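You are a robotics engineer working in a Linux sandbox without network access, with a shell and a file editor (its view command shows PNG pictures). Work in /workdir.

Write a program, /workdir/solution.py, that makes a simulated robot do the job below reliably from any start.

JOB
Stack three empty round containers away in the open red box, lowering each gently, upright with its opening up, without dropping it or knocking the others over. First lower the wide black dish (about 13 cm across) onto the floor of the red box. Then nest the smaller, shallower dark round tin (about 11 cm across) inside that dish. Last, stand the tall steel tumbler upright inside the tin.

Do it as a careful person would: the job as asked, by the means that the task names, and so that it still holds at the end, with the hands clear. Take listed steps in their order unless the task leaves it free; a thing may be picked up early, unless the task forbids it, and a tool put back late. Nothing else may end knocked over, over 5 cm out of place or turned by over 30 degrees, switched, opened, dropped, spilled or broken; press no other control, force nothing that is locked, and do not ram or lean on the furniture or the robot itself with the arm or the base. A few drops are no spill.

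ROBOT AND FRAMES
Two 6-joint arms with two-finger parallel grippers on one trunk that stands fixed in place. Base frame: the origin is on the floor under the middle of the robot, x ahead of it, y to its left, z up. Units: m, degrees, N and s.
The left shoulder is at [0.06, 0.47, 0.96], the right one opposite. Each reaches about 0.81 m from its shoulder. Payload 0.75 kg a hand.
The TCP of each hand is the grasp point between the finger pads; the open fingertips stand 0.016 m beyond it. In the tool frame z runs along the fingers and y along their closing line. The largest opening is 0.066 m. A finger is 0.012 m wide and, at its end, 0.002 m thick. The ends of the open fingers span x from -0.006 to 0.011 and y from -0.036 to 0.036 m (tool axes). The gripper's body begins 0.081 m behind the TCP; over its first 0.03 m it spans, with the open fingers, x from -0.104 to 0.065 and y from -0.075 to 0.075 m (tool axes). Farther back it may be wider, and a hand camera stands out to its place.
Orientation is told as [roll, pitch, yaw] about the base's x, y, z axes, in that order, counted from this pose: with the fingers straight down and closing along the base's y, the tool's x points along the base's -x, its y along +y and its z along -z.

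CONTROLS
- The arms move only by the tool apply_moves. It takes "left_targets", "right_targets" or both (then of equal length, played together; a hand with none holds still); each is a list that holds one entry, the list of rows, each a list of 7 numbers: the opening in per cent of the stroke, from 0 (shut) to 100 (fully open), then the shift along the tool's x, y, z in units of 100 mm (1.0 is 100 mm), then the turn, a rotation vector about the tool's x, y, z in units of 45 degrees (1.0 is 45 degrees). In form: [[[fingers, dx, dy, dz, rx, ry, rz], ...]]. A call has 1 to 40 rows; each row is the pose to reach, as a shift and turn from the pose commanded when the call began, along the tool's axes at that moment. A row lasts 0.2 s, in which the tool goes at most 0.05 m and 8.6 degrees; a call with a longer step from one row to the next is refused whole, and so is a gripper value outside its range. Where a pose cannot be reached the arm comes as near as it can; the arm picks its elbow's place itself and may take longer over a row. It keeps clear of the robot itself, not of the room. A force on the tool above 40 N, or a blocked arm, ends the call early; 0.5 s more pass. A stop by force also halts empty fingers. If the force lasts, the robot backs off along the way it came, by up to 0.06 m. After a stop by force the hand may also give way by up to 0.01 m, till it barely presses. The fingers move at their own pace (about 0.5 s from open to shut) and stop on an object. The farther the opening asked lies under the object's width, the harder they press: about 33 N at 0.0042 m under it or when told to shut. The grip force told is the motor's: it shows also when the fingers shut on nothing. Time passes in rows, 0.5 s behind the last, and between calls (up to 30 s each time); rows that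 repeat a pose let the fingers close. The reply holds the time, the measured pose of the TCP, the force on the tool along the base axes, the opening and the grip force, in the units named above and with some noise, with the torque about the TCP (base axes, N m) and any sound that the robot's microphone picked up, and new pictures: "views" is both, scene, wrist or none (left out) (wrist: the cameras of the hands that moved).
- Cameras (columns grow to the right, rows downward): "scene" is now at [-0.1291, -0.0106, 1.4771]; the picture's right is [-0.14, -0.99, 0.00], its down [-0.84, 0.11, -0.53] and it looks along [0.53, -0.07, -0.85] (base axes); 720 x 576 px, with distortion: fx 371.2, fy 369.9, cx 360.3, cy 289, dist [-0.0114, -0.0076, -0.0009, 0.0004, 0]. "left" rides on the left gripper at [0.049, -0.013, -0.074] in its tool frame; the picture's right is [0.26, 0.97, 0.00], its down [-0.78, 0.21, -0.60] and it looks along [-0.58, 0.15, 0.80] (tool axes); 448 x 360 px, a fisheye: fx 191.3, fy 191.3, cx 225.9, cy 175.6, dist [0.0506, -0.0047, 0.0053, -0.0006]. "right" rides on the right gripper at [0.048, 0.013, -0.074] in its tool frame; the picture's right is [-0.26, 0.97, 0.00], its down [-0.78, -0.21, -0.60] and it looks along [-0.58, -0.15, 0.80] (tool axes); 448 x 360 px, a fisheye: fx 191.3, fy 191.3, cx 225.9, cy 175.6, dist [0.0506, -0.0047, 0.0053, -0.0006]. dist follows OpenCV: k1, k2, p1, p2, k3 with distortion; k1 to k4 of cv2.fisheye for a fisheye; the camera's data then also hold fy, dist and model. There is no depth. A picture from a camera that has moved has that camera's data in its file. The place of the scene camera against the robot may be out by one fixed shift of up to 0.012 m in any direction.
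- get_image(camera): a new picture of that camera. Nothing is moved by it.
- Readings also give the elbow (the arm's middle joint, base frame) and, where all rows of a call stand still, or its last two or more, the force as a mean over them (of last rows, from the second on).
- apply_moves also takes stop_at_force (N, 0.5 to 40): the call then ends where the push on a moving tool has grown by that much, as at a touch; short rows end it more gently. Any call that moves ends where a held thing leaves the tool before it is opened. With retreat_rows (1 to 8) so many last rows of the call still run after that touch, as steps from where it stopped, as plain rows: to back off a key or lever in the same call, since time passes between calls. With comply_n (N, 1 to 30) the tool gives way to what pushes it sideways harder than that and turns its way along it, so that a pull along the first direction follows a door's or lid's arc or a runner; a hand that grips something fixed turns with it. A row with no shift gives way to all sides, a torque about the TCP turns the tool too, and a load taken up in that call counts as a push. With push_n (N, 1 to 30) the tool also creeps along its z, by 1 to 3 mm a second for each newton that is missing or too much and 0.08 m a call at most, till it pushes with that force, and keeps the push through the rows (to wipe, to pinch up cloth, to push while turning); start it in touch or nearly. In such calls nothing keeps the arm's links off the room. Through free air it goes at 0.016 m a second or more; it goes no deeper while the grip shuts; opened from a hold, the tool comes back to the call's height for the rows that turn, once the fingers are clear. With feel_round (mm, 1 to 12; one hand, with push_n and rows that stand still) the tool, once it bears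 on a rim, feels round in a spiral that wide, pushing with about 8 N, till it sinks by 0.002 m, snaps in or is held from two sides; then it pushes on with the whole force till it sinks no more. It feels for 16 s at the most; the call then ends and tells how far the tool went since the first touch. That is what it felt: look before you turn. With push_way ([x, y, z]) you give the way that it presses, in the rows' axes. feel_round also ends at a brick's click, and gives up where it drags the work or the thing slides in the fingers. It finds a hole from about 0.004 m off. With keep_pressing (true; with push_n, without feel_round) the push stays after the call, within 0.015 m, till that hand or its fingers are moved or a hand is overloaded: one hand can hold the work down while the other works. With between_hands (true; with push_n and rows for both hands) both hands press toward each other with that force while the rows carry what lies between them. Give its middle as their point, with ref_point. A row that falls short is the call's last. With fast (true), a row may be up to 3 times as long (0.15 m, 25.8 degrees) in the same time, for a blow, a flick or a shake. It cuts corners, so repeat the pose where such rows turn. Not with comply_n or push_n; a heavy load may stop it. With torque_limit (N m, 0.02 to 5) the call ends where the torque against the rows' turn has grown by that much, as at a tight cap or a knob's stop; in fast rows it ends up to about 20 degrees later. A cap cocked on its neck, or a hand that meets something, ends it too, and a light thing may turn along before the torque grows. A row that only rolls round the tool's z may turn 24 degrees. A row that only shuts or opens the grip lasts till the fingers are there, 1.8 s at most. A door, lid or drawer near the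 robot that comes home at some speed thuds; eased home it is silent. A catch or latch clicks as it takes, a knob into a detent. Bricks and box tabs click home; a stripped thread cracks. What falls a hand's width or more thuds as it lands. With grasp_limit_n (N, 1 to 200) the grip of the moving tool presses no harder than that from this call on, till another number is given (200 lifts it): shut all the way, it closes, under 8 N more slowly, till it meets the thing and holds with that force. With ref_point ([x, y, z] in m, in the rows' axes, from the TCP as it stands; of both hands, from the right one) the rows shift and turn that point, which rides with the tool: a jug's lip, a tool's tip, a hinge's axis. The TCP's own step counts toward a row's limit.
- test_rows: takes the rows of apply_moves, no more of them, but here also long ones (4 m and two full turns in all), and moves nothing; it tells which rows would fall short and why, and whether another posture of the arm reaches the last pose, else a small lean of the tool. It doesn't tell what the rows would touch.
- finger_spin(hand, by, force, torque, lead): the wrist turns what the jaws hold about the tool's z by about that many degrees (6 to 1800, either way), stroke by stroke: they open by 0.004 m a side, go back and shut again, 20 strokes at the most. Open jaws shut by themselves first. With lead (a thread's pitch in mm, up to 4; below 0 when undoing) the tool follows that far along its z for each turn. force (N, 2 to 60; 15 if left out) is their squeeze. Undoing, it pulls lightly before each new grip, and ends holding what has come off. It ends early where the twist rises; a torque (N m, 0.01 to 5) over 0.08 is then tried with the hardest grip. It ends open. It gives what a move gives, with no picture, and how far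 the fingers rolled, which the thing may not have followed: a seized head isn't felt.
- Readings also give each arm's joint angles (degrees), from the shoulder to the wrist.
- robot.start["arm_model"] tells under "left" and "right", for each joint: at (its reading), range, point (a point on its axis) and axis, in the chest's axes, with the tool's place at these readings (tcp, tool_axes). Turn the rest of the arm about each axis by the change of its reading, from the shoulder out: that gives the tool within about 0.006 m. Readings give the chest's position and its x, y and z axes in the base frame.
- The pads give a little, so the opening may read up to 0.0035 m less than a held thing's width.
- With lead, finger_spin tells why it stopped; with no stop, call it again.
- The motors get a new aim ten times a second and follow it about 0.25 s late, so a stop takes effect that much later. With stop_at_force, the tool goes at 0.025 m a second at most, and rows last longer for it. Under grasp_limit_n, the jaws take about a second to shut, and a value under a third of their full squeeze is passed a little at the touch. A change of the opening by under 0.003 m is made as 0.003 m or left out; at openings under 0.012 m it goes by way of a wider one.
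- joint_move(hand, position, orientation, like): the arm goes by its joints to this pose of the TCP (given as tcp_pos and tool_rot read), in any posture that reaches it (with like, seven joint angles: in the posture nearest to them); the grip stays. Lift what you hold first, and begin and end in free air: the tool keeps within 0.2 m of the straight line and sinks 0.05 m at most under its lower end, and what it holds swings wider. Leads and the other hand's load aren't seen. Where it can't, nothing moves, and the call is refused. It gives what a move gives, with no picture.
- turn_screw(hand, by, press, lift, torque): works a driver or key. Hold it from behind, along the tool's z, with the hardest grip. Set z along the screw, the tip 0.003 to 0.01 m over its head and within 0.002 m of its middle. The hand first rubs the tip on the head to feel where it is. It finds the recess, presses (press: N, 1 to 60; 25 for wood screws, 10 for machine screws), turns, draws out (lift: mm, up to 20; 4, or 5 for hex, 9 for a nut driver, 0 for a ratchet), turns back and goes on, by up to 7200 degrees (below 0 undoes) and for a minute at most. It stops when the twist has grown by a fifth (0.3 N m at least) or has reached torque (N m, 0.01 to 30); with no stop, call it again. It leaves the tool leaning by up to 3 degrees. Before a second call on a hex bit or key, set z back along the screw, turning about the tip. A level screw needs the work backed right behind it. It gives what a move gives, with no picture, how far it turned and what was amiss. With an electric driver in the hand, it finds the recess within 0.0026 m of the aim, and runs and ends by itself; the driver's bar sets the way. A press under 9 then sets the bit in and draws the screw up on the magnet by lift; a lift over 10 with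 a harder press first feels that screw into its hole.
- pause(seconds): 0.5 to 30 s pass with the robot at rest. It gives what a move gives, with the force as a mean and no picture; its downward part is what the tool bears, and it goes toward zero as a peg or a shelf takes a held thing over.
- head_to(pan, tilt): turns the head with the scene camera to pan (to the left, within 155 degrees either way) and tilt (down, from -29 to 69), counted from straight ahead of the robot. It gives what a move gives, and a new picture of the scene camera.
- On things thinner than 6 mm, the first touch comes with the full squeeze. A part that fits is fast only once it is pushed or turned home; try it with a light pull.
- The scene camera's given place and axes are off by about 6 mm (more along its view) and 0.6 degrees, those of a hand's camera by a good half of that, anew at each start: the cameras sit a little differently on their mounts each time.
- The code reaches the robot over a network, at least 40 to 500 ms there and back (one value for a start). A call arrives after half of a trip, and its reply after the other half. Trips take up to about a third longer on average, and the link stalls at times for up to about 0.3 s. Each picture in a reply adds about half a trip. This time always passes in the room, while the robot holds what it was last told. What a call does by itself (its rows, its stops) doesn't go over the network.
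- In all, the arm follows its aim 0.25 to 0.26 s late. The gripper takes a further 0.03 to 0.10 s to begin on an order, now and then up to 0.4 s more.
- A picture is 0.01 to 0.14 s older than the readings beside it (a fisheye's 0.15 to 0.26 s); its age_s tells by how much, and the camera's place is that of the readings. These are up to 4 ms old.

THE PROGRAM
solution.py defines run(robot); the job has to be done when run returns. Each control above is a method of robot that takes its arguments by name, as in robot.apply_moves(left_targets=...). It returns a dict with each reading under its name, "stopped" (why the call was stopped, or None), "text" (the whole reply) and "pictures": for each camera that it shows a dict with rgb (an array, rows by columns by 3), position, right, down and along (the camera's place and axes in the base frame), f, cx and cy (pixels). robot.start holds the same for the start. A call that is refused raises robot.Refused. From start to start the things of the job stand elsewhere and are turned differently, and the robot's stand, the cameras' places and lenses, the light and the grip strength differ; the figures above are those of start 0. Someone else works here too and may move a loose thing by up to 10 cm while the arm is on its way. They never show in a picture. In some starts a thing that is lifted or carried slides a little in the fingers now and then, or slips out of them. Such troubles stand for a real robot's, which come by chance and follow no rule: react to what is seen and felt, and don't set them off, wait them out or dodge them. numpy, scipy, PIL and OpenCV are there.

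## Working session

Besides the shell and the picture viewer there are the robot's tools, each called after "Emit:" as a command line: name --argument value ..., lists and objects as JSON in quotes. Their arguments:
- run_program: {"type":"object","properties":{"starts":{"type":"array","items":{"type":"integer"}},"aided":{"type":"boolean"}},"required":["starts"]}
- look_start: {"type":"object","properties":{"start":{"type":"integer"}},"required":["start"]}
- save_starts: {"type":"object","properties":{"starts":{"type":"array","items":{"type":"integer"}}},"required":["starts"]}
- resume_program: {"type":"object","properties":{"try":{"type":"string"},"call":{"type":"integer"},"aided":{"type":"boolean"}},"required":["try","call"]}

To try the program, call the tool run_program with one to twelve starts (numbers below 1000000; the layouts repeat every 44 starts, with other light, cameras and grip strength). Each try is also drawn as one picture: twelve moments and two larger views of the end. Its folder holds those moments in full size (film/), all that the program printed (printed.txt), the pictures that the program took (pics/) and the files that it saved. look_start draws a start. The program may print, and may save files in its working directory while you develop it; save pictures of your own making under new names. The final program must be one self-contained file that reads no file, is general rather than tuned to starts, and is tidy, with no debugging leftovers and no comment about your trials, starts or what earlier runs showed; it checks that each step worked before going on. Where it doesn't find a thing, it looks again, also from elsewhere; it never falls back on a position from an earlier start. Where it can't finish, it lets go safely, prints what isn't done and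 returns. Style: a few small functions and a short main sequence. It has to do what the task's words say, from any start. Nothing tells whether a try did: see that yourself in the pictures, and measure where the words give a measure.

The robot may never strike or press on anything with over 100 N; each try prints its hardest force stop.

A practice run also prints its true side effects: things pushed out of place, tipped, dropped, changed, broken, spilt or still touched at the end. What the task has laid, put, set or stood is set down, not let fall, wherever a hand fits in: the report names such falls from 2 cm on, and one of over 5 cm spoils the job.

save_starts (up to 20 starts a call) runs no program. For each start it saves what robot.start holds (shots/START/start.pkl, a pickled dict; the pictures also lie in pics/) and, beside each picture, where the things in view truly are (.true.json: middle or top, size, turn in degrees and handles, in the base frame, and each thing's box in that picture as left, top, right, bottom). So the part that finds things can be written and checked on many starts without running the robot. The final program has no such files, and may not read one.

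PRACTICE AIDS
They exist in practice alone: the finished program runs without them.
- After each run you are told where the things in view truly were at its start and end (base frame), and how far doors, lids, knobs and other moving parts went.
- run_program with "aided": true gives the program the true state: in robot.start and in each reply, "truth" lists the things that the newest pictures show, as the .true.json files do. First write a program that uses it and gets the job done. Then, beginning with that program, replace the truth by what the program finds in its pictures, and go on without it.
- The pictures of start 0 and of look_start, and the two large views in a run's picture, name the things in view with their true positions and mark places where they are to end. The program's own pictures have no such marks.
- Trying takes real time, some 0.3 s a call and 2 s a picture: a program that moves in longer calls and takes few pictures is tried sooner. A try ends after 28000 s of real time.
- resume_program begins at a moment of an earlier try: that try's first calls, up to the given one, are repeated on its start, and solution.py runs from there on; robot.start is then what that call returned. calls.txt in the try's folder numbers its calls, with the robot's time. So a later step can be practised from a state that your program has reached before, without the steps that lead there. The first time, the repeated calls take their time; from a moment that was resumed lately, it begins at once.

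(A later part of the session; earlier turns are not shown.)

View /workdir/runs/022_start396012/film.png

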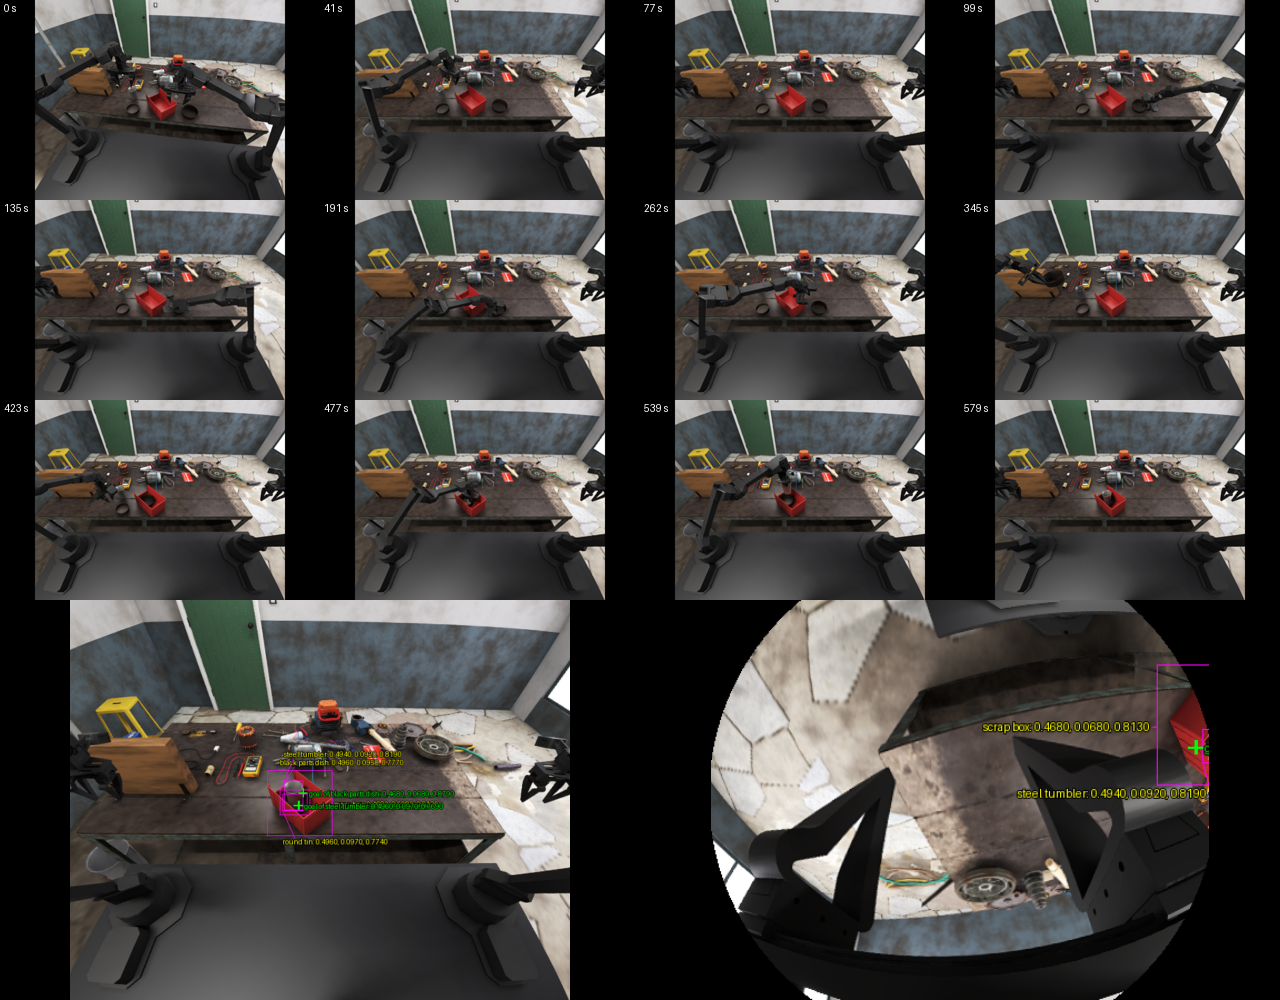

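```bash
cd /workdir; sed -n 1,560p solution.py
```

```text
"""Stack a dish, a tin and a tumbler in a red box.

Things are found by fitting their outlines to the edges in a picture. Each cup is wider than the gripper, so it is
pinched by its wall, and it is set down on the table and taken anew where one grip does not get it into the box.
"""
import collections

import cv2
import numpy as np
from scipy.spatial.transform import Rotation

TABLE = 0.75
UP = np.array([0.0, 0.0, 1.0])


# ---------------------------------------------------------------- frames and shapes

def frame(position=(0, 0, 0), rotation=np.eye(3)):
    """A pose as a 4 x 4 matrix, or a stack of them."""
    position = np.asarray(position, float)
    pose = np.zeros(np.broadcast_shapes(position.shape[:-1], rotation.shape[:-2]) + (4, 4))
    pose[..., :3, :3], pose[..., :3, 3], pose[..., 3, 3] = rotation, position, 1
    return pose


def turn(axes, degrees):
    return Rotation.from_euler(axes, degrees, degrees=True).as_matrix()


def carry(pose, points):
    """Points given in a frame (or in each of a stack of frames), in the parent frame."""
    return points @ np.swapaxes(pose[..., :3, :3], -1, -2) + pose[..., None, :3, 3]


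def raised(pose, height):
    return frame(height * UP) @ pose


def rotation_between(a, b):
    """The turn from pose a to pose b about the parent's axes, as a vector in degrees."""
    return Rotation.from_matrix(b[..., :3, :3] @ a[:3, :3].T).as_rotvec(degrees=True)


def gap_between(a, b):
    """The distance and the angle between two poses."""
    return np.linalg.norm(b[:3, 3] - a[:3, 3]), np.linalg.norm(rotation_between(a, b))


def ring(radius, height, count=64):
    angle = np.linspace(0, 2 * np.pi, count + 1)
    return np.column_stack([radius * np.cos(angle), radius * np.sin(angle), height + 0 * angle])


def polyline(corners, spacing):
    """Short segments (n x 2 x 3) along the line through the corners."""
    pieces = []
    for a, b in zip(np.array(corners[:-1]), np.array(corners[1:])):
        points = np.linspace(a, b, max(2, int(np.linalg.norm(b - a) / spacing) + 1))
        pieces.append(np.stack([points[:-1], points[1:]], 1))
    return np.concatenate(pieces)


class Cup:
    """A round open container; its origin is the middle of its foot.

    rim and foot are radii, floor is the radius and height of the inner floor, flare the wall's slope in degrees.
    The wall is pinched at one of the depths, and release is the opening (per cent) that lets go of it.
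    """

    def __init__(self, name, rim, foot, height, floor, flare, depths, release):
        self.name, self.rim, self.foot, self.height, self.floor = name, rim, foot, height, floor
        self.flare, self.depths, self.release = flare, depths, release

    def hull(self, margin=0.0):
        return np.vstack([ring(self.rim + margin, self.height + margin, 24), ring(self.foot + margin, -margin, 24)])

    def outside(self, p):
        """How far points lie outside the wall, and how high the wall is there."""
        radius = self.foot + (self.rim - self.foot) * np.minimum(p[..., 2] / self.height, 1)
        return np.hypot(p[..., 0], p[..., 1]) - radius + 0.0003, self.height

    def edges(self, eye):
        """The rim, the floor's edge and, where the eye sees the outer wall, its flanks and its foot."""
        lines = [polyline(ring(*circle), 1) for circle in ((self.rim, self.height), self.floor)]
        reach = (self.foot + (self.rim - self.foot) * eye[2] / self.height) / np.hypot(*eye[:2])
        if reach < 0.95:
            angle = np.arctan2(eye[1], eye[0]) + np.arccos(reach) * np.linspace(-1, 1, int(20 * np.arccos(reach)))
            way = np.column_stack([np.cos(angle), np.sin(angle), 0 * angle])
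            top = self.rim * way + self.height * UP
            lines.append(polyline([top[0], *(self.foot * way), top[-1]], 0.005))
        return np.concatenate(lines)


class Bin:
    """The red box; its origin is the middle of its foot and its x points to the low front wall."""
    name, height, front, gap = 'red box', 0.125, 0.067, 0.063
    top, foot, floor = (0.116, 0.074), (0.112, 0.070), 0.004

    def outside(self, p):
        share = np.minimum(p[..., 2] / self.height, 1)
        u, v = (abs(p[..., i]) - self.foot[i] - (self.top[i] - self.foot[i]) * share + 0.001 for i in (0, 1))
        return np.maximum(u, v), np.where((p[..., 0] > 0.1) & (abs(p[..., 1]) < self.gap), self.front, self.height)

    def inside(self, p):
        """How far points that come down into the box stay from its walls."""
        x, y, z = np.moveaxis(p, -1, 0)
        within = np.minimum(np.minimum(0.071 - abs(y), 0.111 - x), x + 0.101)
        over_front = np.minimum(np.minimum(self.gap - abs(y), z - self.front), x + 0.101)
        return np.maximum(np.maximum(within, over_front), z - self.height)

    def faces(self):
        (a, b), (c, d), h, g = self.top, self.foot, self.height, self.gap
        front, back = [(a, b + 0.001, h), (c, d, 0)], [(-a, b - 0.001, h), (-c, d, 0)]
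        halves = [(a, g, self.front), (a, g, h), *front], back, [back[1], front[1]]
        side = np.array([*front, *back[::-1]])
        faces = [side, side * (1, -1, 1), *[np.vstack([half, np.array(half[::-1]) * (1, -1, 1)]) for half in halves]]
        return [polyline([*corners, corners[0]], 0.007) for corners in faces]

    def edges(self, eye):
        segments = np.concatenate(self.faces())
        return segments[np.unique(segments.mean(1).round(5), axis=0, return_index=True)[1]]


class Board:
    """The board that is fixed upright on the bench's left; its origin is the foot of its near right corner."""
    name, thickness, width, height = 'board', 0.058, 0.37, 0.267

    def outside(self, p):
        x, y = p[..., 0], p[..., 1]
        return np.max([-x, x - self.thickness, -y, y - self.width], 0), self.height

    def edges(self, eye):
        a, b, h = self.thickness, self.width, self.height
        return polyline([(0, b, 0), (0, 0, 0), (a, 0, 0), (a, 0, h), (0, 0, h), (0, b, h), (a, b, h), (a, 0, h)], 0.007)


class Fingers:
    """The outline of the open fingertips in the tool's frame."""
    height = 0.0

    def outside(self, p):
        return np.ones(p.shape[:-1]), 0

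    def edges(self, eye):
        return mirrored(polyline([(0.0153, 0.0495, -0.018), (0.0085, 0.0334, 0.0172),
                                  (-0.0012, 0.033, 0.0156), (-0.0175, 0.0375, -0.03)], 0.002))


def mirrored(points):
    return np.concatenate([points, points * [1, -1, 1]])


BOX, BOARD = Bin(), Board()
DISH = Cup('dish', rim=0.0655, foot=0.058, height=0.046, floor=(0.0577, 0.0035), flare=11, depths=(0.022, 0.015), release=20)
TIN = Cup('tin', rim=0.0527, foot=0.0530, height=0.032, floor=(0.0526, 0.0012), flare=1, depths=(0.014,), release=14)
TUMBLER = Cup('tumbler', rim=0.0368, foot=0.028, height=0.114, floor=(0.0234, 0.003), flare=4, depths=(0.025,), release=30)
STACK = DISH, TIN, TUMBLER


# ---------------------------------------------------------------- seeing

Fit = collections.namedtuple('Fit', 'pose score count covariance')


def nudged(pose, pivot, change):
    """A pose shifted by change[:3] and turned about the pivot by change[3:] (degrees)."""
    return frame(pivot + change[:3], Rotation.from_rotvec(change[3:], degrees=True).as_matrix()) @ frame(-pivot) @ pose


def top_of(shape, pose):
    return pose[:3, 3] + shape.height * pose[:3, 2]


def hides(shape, pose, points, eye):
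    """Which points a thing hides from the eye."""
    points, eye = carry(np.linalg.inv(pose), points), carry(np.linalg.inv(pose), eye[None])[0]
    way = eye - points
    start, end = np.clip(np.add.outer([-0.002, shape.height + 0.002], -points[:, 2]) / np.maximum(way[:, 2], 1e-3), 0, 1)
    ray = points[:, None] + way[:, None] * np.linspace(start, end, 41)[1:].T[..., None]
    outside, top = shape.outside(ray)
    solid = (ray[..., 2] < top - 0.001) & (ray[..., 2] > 0)
    through_wall = ((outside[:, 1:] * outside[:, :-1] < 0) & solid[:, 1:] & solid[:, :-1]).any(1)
    return through_wall | (points[:, 2] < -0.002) & (outside[:, 0] < 0)


class View:
    """A picture with its camera model and its maps of edge directions."""

    def __init__(self, picture):
        self.picture = picture
        self.look_from(camera_of(picture))
        rgb = np.log(picture['rgb'].astype(np.float32) + 10)
        self.redness = np.clip((rgb[..., 0] - rgb[..., 1:].max(2) - 0.2) / 0.8, 0, 1)
        unshaded = rgb.mean(2) - 0.9 * cv2.GaussianBlur(rgb.mean(2), (0, 0), 3)
        self.grey_edges, self.red_edges = edge_map(unshaded, 0.01), edge_map(self.redness, 0.05)
        self.clear = np.ones_like(self.redness)
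        if picture['model'] == 'fisheye':
            v, u = np.indices(self.clear.shape)
            self.clear[np.hypot(u - picture['cx'], v - picture['cy']) > 1.17 * picture['f']] = 0

    def look_from(self, camera):
        self.eye, self.axes = camera[:3, 3], camera[:3, :3]
        return self

    def cover(self, points, margin):
        """Leave out the part of the picture that a convex body with these corners takes, and some pixels more."""
        outline = cv2.convexHull(self.project(points).astype(np.int32))
        cv2.fillConvexPoly(self.clear, outline, 0)
        cv2.polylines(self.clear, [outline], True, 0, 2 * margin)

    def project(self, points):
        x, y, z = np.moveaxis((points - self.eye) @ self.axes, -1, 0)
        pic, k, r = self.picture, self.picture['dist'], np.hypot(x, y) + 1e-9
        if pic['model'] == 'fisheye':
            t = np.minimum(np.arctan2(r, z), 1.6)
            bent = t * np.polyval([k[3], k[2], k[1], k[0], 1], t * t)
        else:
            t = np.tan(np.minimum(np.arctan2(r, z), 1.1))
            bent = t * np.polyval([k[4], k[1], k[0], 1], t * t)
        return np.stack([pic['cx'] + pic['f'] * bent * x / r, pic['cy'] + pic['fy'] * bent * y / r], -1)

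    def trace(self, pose, edges):
        """The pixels and the normals of a thing's edges."""
        a, b = self.project(carry(pose, edges[:, 0])), self.project(carry(pose, edges[:, 1]))
        normal = (b - a)[..., ::-1] * [1, -1]
        return (a + b) / 2, normal / (np.linalg.norm(normal, axis=-1, keepdims=True) + 1e-9)

    def on_outline(self, shape, pose, edges):
        """Which edges have the thing on one side only."""
        filled = np.zeros_like(self.clear)
        for face in shape.faces():
            cv2.fillPoly(filled, [(16 * self.project(carry(pose, face[:, 0]))).astype(np.int32)], 1, shift=4)
        pixels, normal = self.trace(pose, edges)
        return np.ptp(sample(filled, np.array([pixels + 2 * normal, pixels - 2 * normal])), axis=0) > 0.7

    def seen_edges(self, shape, pose, others=()):
        edges = shape.edges(carry(np.linalg.inv(pose), self.eye[None])[0])
        points = carry(pose, edges.mean(1))
        seen = sample(self.clear, self.project(points)[None])[0] > 0.99
        if shape is BOX:
            seen &= self.on_outline(shape, pose, edges)
        else:
            seen &= ~hides(shape, pose, points, self.eye)
        for thing in others:
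            seen &= ~hides(*thing, points, self.eye)
        return edges[seen]

    def refine(self, shape, guess, spread, others=(), pivot=None):
        """Pull a thing's pose onto the edges near it; the score is the share of its edges found."""
        field, spread = self.red_edges if shape is BOX else self.grey_edges, np.array(spread, float)
        pivot = top_of(shape, guess) if pivot is None else pivot
        x, near = np.zeros(6), shape is BOX or self.picture['model'] == 'fisheye'
        for width in np.geomspace(4 if near else 1.6, 1.2, 8):
            poses = np.array([nudged(guess, pivot, (x + d) * spread) for d in np.vstack([np.zeros(6), np.eye(6) / 100])])
            edges = self.seen_edges(shape, poses[0], others)
            if len(edges) < 12:
                return Fit(guess, 0.0, 0, np.diag(spread ** 2))
            (pixels, *shifted), (normal, *_) = self.trace(poses, edges)
            slope = 100 * ((shifted - pixels) * normal).sum(2).T
            offsets = np.linspace(-2.5, 2.5, 21) * width
            for _ in range(3):
                across = response(field, pixels[:, None] + offsets[:, None] * normal[:, None], normal[:, None])
                pull = np.maximum(across, 0) ** 2 * np.exp(-0.5 * (offsets / width) ** 2) * width / 4
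                weight = pull.sum(1) / (pull.sum(1) + 0.15) / (2 * width) ** 2
                covariance = np.linalg.inv(slope.T * weight @ slope + np.eye(6))
                step = covariance @ (slope.T @ (weight * (pull @ offsets) / (pull.sum(1) + 1e-9)) - x)
                x, pixels = x + step, pixels + (slope @ step)[:, None] * normal
        score = np.clip(across[:, 8:13].max(1) / 0.6, -1, 1).mean()
        return Fit(nudged(guess, pivot, x * spread), score, len(edges), covariance * np.outer(spread, spread))

    def find(self, shape, poses, spread, others=(), pivot=None, tries=4):
        """The best fit of a thing, starting from the likeliest of many poses."""
        field = cv2.GaussianBlur(self.red_edges if shape is BOX else self.grey_edges, (0, 0), 2 if shape is BOX else 1.2)
        field *= self.clear[..., None]
        edges = shape.edges(carry(np.linalg.inv(poses[len(poses) // 2]), self.eye[None])[0])[::2]
        score = np.concatenate([response(field, *self.trace(poses[i:i + 2000], edges)).mean(1)
                                for i in range(0, len(poses), 2000)])
        fits = []
        for _ in range(tries):
            best = poses[score.argmax()]
            fits.append(self.refine(shape, best, spread, others, pivot))
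            score[(np.linalg.norm(poses[:, :3, 3] - best[:3, 3], axis=1) < 0.01) & (poses[:, :3, 0] @ best[:3, 0] > 0.9)] = -1
        return max(fits, key=lambda fit: fit.score * fit.count ** 0.5)


def camera_of(picture):
    return frame(picture['position'], np.column_stack([picture[k] for k in ('right', 'down', 'along')]))


def edge_map(image, noise):
    """The gradient with its angle doubled, scaled so that any clean edge gives about 1."""
    image = cv2.GaussianBlur(image, (0, 0), 0.6)
    gx, gy = cv2.Sobel(image, -1, 1, 0) / 8, cv2.Sobel(image, -1, 0, 1) / 8
    power = cv2.GaussianBlur(gx * gx + gy * gy, (0, 0), 2.5) + noise ** 2
    return np.dstack([gx * gx - gy * gy, 2 * gx * gy]) / (2.5 * power[..., None])


def sample(image, pixels):
    return cv2.remap(image, pixels.astype(np.float32), None, cv2.INTER_LINEAR)


def response(field, pixels, normal):
    """How clearly the picture shows an edge with this normal at these pixels."""
    found, nx, ny = sample(field, pixels), normal[..., 0], normal[..., 1]
    return found[..., 0] * (nx * nx - ny * ny) + found[..., 1] * 2 * nx * ny


def grid(*ranges):
    return np.stack(np.meshgrid(*ranges, indexing='ij'), -1).reshape(-1, len(ranges))


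def distance_to(shape, pose, points):
    """How far points are from a thing taken as solid."""
    local = carry(np.linalg.inv(pose), points)
    return np.maximum(shape.outside(local)[0], local[..., 2] - shape.height)


FLAT = (0.005, 0.005, 0.0001, 0.01, 0.01, 4)
HALF_TURN = frame(rotation=turn('z', 180))


def search_table(view, shape, others):
    """The best fit of a thing that stands anywhere on the table, clear of the others."""
    step = 0.008 if shape is BOX else 0.004
    spots = grid(np.arange(0.28, 0.72, step), np.arange(-0.68, 0.62, step), [TABLE])
    if shape is BOX:
        filled = cv2.morphologyEx(cv2.blur(view.redness, (5, 5)), cv2.MORPH_CLOSE, np.ones((71, 71)))
        spots = spots[sample(cv2.blur(filled, (31, 31)), view.project(spots + 0.06 * UP)[None])[0] > 0.35]
        yaws = np.tile(np.arange(0, 360, 8), len(spots))
        spots = np.repeat(spots, 45, axis=0)
    else:
        for other in others:
            spots = spots[distance_to(*other, spots) > shape.foot - 0.012]
        yaws = np.degrees(np.arctan2(spots[:, 1] - view.eye[1], spots[:, 0] - view.eye[0]))
    if len(spots) == 0:
        return Fit(None, 0.0, 0, None)
    return view.find(shape, frame(spots, turn('z', yaws[:, None])), FLAT, others, tries=8)


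def search_board(view):
    return view.find(BOARD, frame(grid(np.arange(0.4, 0.72, 0.004), np.arange(0.35, 0.9, 0.004), [TABLE])), FLAT)


def table_edge(view, nearest):
    """The x of the table's front edge: the last long line before the nearest thing."""
    xs = np.arange(0.2, nearest, 0.002)
    line = polyline([(0, -0.45, TABLE), (0, 0.45, TABLE)], 0.005)
    strength = np.max([response(view.grey_edges, *view.trace(frame(np.outer(xs, [1, 0, 0]), turn('z', a)), line)).mean(1)
                       for a in np.arange(-2, 2.1, 0.5)], 0)
    return xs[strength > 0.5][-1] if (strength > 0.5).any() else nearest


# ---------------------------------------------------------------- the arms' geometry

UPPER, FORE, HAND, REACH = 0.3059, 0.3000, 0.1997, 0.595
STRAIGHT = 58  # degrees of the elbow's bend under which the arm counts as nearly straight
MOST_PITCH = 120  # degrees that the wrist may bend
SHOULDERS = {'left': np.array([0.06, 0.47, 0.96]), 'right': np.array([0.06, -0.47, 0.96])}
DOWN = np.diag([-1.0, 1.0, -1.0])


def wrist_of(pose):
    return pose[..., :3, 3] - HAND * pose[..., :3, 2]


def joints_of(pose, side):
    """Waist, shoulder, elbow and the wrist's three angles (degrees) for a stack of tool poses."""
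    w = wrist_of(pose) - SHOULDERS[side]
    d = np.linalg.norm(w, axis=-1)
    waist, slope = np.arctan2(w[:, 1], w[:, 0]), np.arccos(w[:, 2] / d)
    upper = slope - np.arccos(np.minimum((UPPER ** 2 + d * d - FORE ** 2) / (2 * UPPER * d), 1))
    fore = slope + np.arccos(np.minimum((FORE ** 2 + d * d - UPPER ** 2) / (2 * FORE * d), 1))
    wrist = Rotation.from_euler('ZY', np.column_stack([waist, fore])).inv() * Rotation.from_matrix(pose[:, :3, :3])
    return np.degrees(np.column_stack([waist, upper, fore - upper, wrist.as_euler('ZYZ')]))


def links_of(joints, side):
    """The frame behind each joint, and last the tool's, for one set of joint angles."""
    frames = [frame(SHOULDERS[side])]
    for axis, angle, length in zip('zyyzyzz', [*joints, 0], (0, 0, UPPER, FORE, 0, 0, HAND)):
        frames.append(frames[-1] @ frame(length * UP, turn(axis, angle)))
    return np.array(frames[1:])


def joint_torques(links, force, torque):
    """The motors' spare torques: the arm's three show, damped, in the force, the wrist's three in the torque."""
    axes = np.array([links[j, :3, column] for j, column in enumerate((2, 1, 1, 2, 1, 2))])
    levers = np.cross(axes[:3], links[3, :3, 3] - links[:3, :3, 3])
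    return np.r_[levers @ force + 0.05 ** 2 * np.linalg.pinv(levers.T) @ force, axes[3:] @ torque]


def stretch_of(pose, side):
    return np.linalg.norm(wrist_of(pose) - SHOULDERS[side], axis=-1)


def within_reach(pose, pivot, side):
    """The pose, leant about the pivot as little as brings the wrist within reach."""
    axis = np.cross(wrist_of(pose) - pivot, SHOULDERS[side] - pivot)
    for angle in np.arange(0, 45, 0.25):
        leant = nudged(pose, pivot, np.r_[0, 0, 0, angle * axis / np.linalg.norm(axis)])
        if stretch_of(leant, side) < REACH:
            break
    return leant


def path_between(start, end, side, pace):
    """Poses on the straight way, turning as the wrist can and drawn in where they would be out of reach."""
    (waist, *_, roll, pitch, spin), (end_waist, *_, end_roll, end_pitch, end_spin) = joints_of(np.array([start, end]), side)
    yaw = end_waist - waist - (end_spin - spin)
    rest = rotation_between(start, frame(rotation=turn('z', -yaw)) @ end)
    count = max(1, gap_between(start, end)[0] / pace, (np.linalg.norm(rest + yaw * UP) + np.hypot(*rest[:2])) / 5)
    share = np.linspace(0, 1, int(np.ceil(count)) + 1)[:, None]
    poses = frame(start[:3, 3] + share * (end[:3, 3] - start[:3, 3]),
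                  turn('z', share * yaw) @ Rotation.from_rotvec(share * rest, degrees=True).as_matrix() @ start[:3, :3])
    wrist = wrist_of(poses) - SHOULDERS[side]
    limit = np.sqrt(max(REACH, stretch_of(start, side)) ** 2 - wrist[:, 2:] ** 2)
    poses[:, :2, 3] -= wrist[:, :2] * np.maximum(1 - limit / np.hypot(wrist[:, :1], wrist[:, 1:2]), 0)
    return poses


def staggered(joints, side):
    """A path of joint angles on which shoulder and elbow take turns where they would turn against each other
    with the arm nearly straight: their friction would add up to a force reading that stops the arm."""
    steps = np.diff(joints, axis=0)
    opposed = np.flatnonzero((steps[:, 1] * steps[:, 2] < 0) & (np.minimum(joints[1:, 2], joints[:-1, 2]) < STRAIGHT))
    if len(opposed) == 0:
        return joints
    first, last = joints[opposed[0]], joints[opposed[-1] + 1]
    corner = (first + last) / 2
    lift = abs(first - last)[1:3] / 2
    corner[1:5] += -lift[0], -lift[1], 0, lift.sum()
    legs = []
    for a, b in ((first, corner), (corner, last)):
        distance, angle = gap_between(links_of(a, side)[-1], links_of(b, side)[-1])
        legs.append(np.linspace(a, b, int(max(distance / 0.015, angle / 5)) + 2)[1:])
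    return np.vstack([joints[:opposed[0] + 1], *legs, joints[opposed[-1] + 2:]])


def finger_points(opening, count=6):
    """Points round the finger on the tool's +y side."""
    tip, root = np.array([0.004, opening / 2, 0.016]), np.array([0, opening / 2, -0.05])
    return np.concatenate([np.linspace(tip + (0.006 * x, 0.003 * y, 0), root + (0.028 * x, 0.027 * y, 0), count)
                           for x in (-1, 1) for y in (0, 1)])


def gripper_points(opening):
    """Points on the fingers, their rail, the two cameras and the wrist, in the tool's frame."""
    lines = [[(x, 0.008, -0.081), (x, 0.075, -0.081), (x, 0.075, -0.105)] for x in (-0.021, 0.021)]
    lines += [[(-0.035, 0.022, -0.085), (-0.05, 0.022, -0.118), (-0.104, 0.022, -0.099), (-0.118, 0.022, -0.135)],
              [(0.035, 0.026, -0.083), (0.055, 0.026, -0.072), (0.066, 0.026, -0.085)]]
    lines += [[(x, 0.035, -0.15), (x, 0.035, -HAND)] for x in (-0.035, 0.035)]
    body = np.unique(np.concatenate([polyline(line, 0.014) for line in lines]).reshape(-1, 3), axis=0)
    return mirrored(np.vstack([finger_points(opening), body]))


# ---------------------------------------------------------------- moving

COMPLIANCE = np.array([0.5, 0.42, 0.22, 1.3, 0.7, 0.0])  # degrees of give per N m at each joint
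FRICTION = np.array([0.35, 3.2, 2.5, 0.09, 0.4, 0.0])  # N m
IDLE = np.array([0, 1.1, 0.45, 0, 0, 0])  # the middle of the torques that friction holds
TOUCH = -5.0  # the shoulder's torque (N m) when the hand bears down with some 6 N
LEGIBLE = np.array([0, 1, 1, 0, 1, 0])  # joints whose friction stands out from the readings' noise
PINCH = np.array([0.0025, 0.0, 0.010])  # where the pads bear, in the tool's frame
TRAVEL = TABLE + BOX.height + 0.022  # whatever travels stays above this
OPEN, PICK, SHUT = 100, 45, 0  # per cent of the stroke
STROKE = 0.066
GATE = 20  # squared deviations beyond which a sighting past a held cup is taken as wrong


class Mishap(Exception):
    """A step did not go as expected."""


class Arm:
    """One arm, with what its hand holds and how far its true pose lies from the one that it reads."""

    def __init__(self, robot, side):
        self.robot, self.side, self.grip = robot, side, OPEN
        self.cup, self.hold, self.mount_errors = None, None, []
        self.error, self.doubt = np.zeros(6), np.diag([0.012, 0.012, 0.006, 4, 3, 3]) ** 2
        self.torque, self.stops = np.zeros(6), 0
        self.note(robot.start)
        self.told_mount = np.linalg.inv(self.read) @ camera_of(robot.start['pictures'][side])
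        self.camera(robot.start['pictures'][side])

    def note(self, reply):
        position, angles, force, torque, self.width = (
            reply[f'{self.side}_{name}'] for name in ('tcp_pos', 'tool_rot', 'force', 'ft_torque', 'grip_width'))
        self.read = frame(position, turn('xyz', angles) @ DOWN)
        self.joints = joints_of(self.read[None], self.side)[0]
        self.torque = np.where(LEGIBLE, joint_torques(links_of(self.joints, self.side), force, torque), self.torque)

    def waist(self, poses):
        wrist = wrist_of(poses) - SHOULDERS[self.side]
        return Rotation.from_rotvec(np.arctan2(wrist[..., 1:2], wrist[..., :1]) * UP).as_matrix()

    def corrected(self, poses, sign):
        """True poses for those that the arm reads (sign 1), or the other way round (sign -1)."""
        twist = Rotation.from_rotvec(sign * self.waist(poses) @ self.error[3:], degrees=True).as_matrix()
        return frame(poses[..., :3, 3] + sign * self.error[:3], twist @ poses[..., :3, :3])

    @property
    def pose(self):
        return self.corrected(self.read, 1)

    def correct(self, thing, expected, fit):
        """Learn the arm's error from where its camera sees a thing whose place is known (a Kalman step)."""
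        top, waist = top_of(thing, expected), self.waist(self.read)
        lever = np.cross(waist.T, top - self.pose[:3, 3]).T * np.pi / 180
        effect = -np.block([[np.eye(3), lever], [np.zeros((3, 3)), waist]])
        tilt = 1.0 if thing.height > 0.1 else 3.0
        noise = 6 * fit.covariance + np.diag([0.001, 0.001, 0.002, tilt, tilt, 0.7 if thing is BOX else 90]) ** 2
        trust = np.linalg.inv(effect @ self.doubt @ effect.T + noise)
        surprise = np.r_[top_of(thing, fit.pose) - top, rotation_between(expected, fit.pose)]
        if not self.cup or surprise @ trust @ surprise < GATE:
            gain = self.doubt @ effect.T @ trust
            self.error, self.doubt = self.error + gain @ surprise, self.doubt - gain @ effect @ self.doubt

    def camera(self, picture):
        """A hand picture in the tool's frame with the fingers masked; open fingers tell how the camera sits."""
        self.read = camera_of(picture) @ np.linalg.inv(self.told_mount)
        mount = frame((0.0487, -0.0128 * np.sign(SHOULDERS[self.side][1]), -0.0744), self.told_mount[:3, :3])
        view = View(picture).look_from(mount)
        if self.grip == OPEN:
            shifts = frame(grid(*[np.arange(-0.008, 0.0081, 0.001)] * 3))
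            self.mount_errors.append(view.find(Fingers(), shifts, [0.003] * 3 + [0.2] * 3).pose[:3, 3])
        self.mount = frame(-np.median(self.mount_errors, axis=0)) @ mount
        for sign in (1, -1):
            view.look_from(self.mount).cover(finger_points(self.width) * (1, sign, 1), margin=5)
        return view

    def follow_cup(self, view, play):
        """Note how the cup lies in the fingers: as before within some play, unless the picture clearly shows it slid."""
        def sought(shifts, turns, tilt, tries):
            holds = np.array([nudged(self.hold, PINCH, change) for change in grid(*shifts, *turns, [0])])
            return view.find(self.cup, holds, (0.002, 0.001, 0.002, 2 * tilt, tilt, tilt), pivot=PINCH, tries=tries)

        near = np.arange(-play, play + 0.001, 0.002)
        kept = sought((near, [0], near), ([0], [0]), tilt=1 if play else 0.25, tries=1)
        slid = sought(((-0.004, 0, 0.004), [0], np.arange(-0.004, 0.013, 0.004)),
                      (np.arange(-6, 7, 3), np.arange(-30, 31, 2)), tilt=1, tries=4)
        fit = slid if slid.score > max(kept.score + 0.25, 0.6) else kept
        self.hold = fit.pose if fit.score > 0.4 else self.hold

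    def plumb(self, view):
        """Note how a tall cup leans in the fingers, which only a picture from the side shows well."""
        pose = self.pose @ self.hold
        top, leans = top_of(self.cup, pose), np.arange(-16, 17, 2)
        poses = np.array([nudged(pose, top, change) for change in grid([0], [0], [0], leans, leans, [0])])
        fit = view.find(self.cup, poses, (0.003, 0.003, 0.003, 4, 4, 1), pivot=top)
        if fit.score > 0.85 and fit.count > 60:
            self.hold = np.linalg.inv(self.pose) @ frame(top - top_of(self.cup, fit.pose)) @ fit.pose

    def look(self, play=0.0):
        """A new hand picture in the bench's frame, with the fingers and what they hold left out."""
        view = self.camera(self.robot.get_image(camera=self.side)['pictures'][self.side])
        if self.cup:
            self.follow_cup(view, play)
            view.cover(carry(self.hold, self.cup.hull()), margin=5)
        return view.look_from(self.pose @ self.mount)
```

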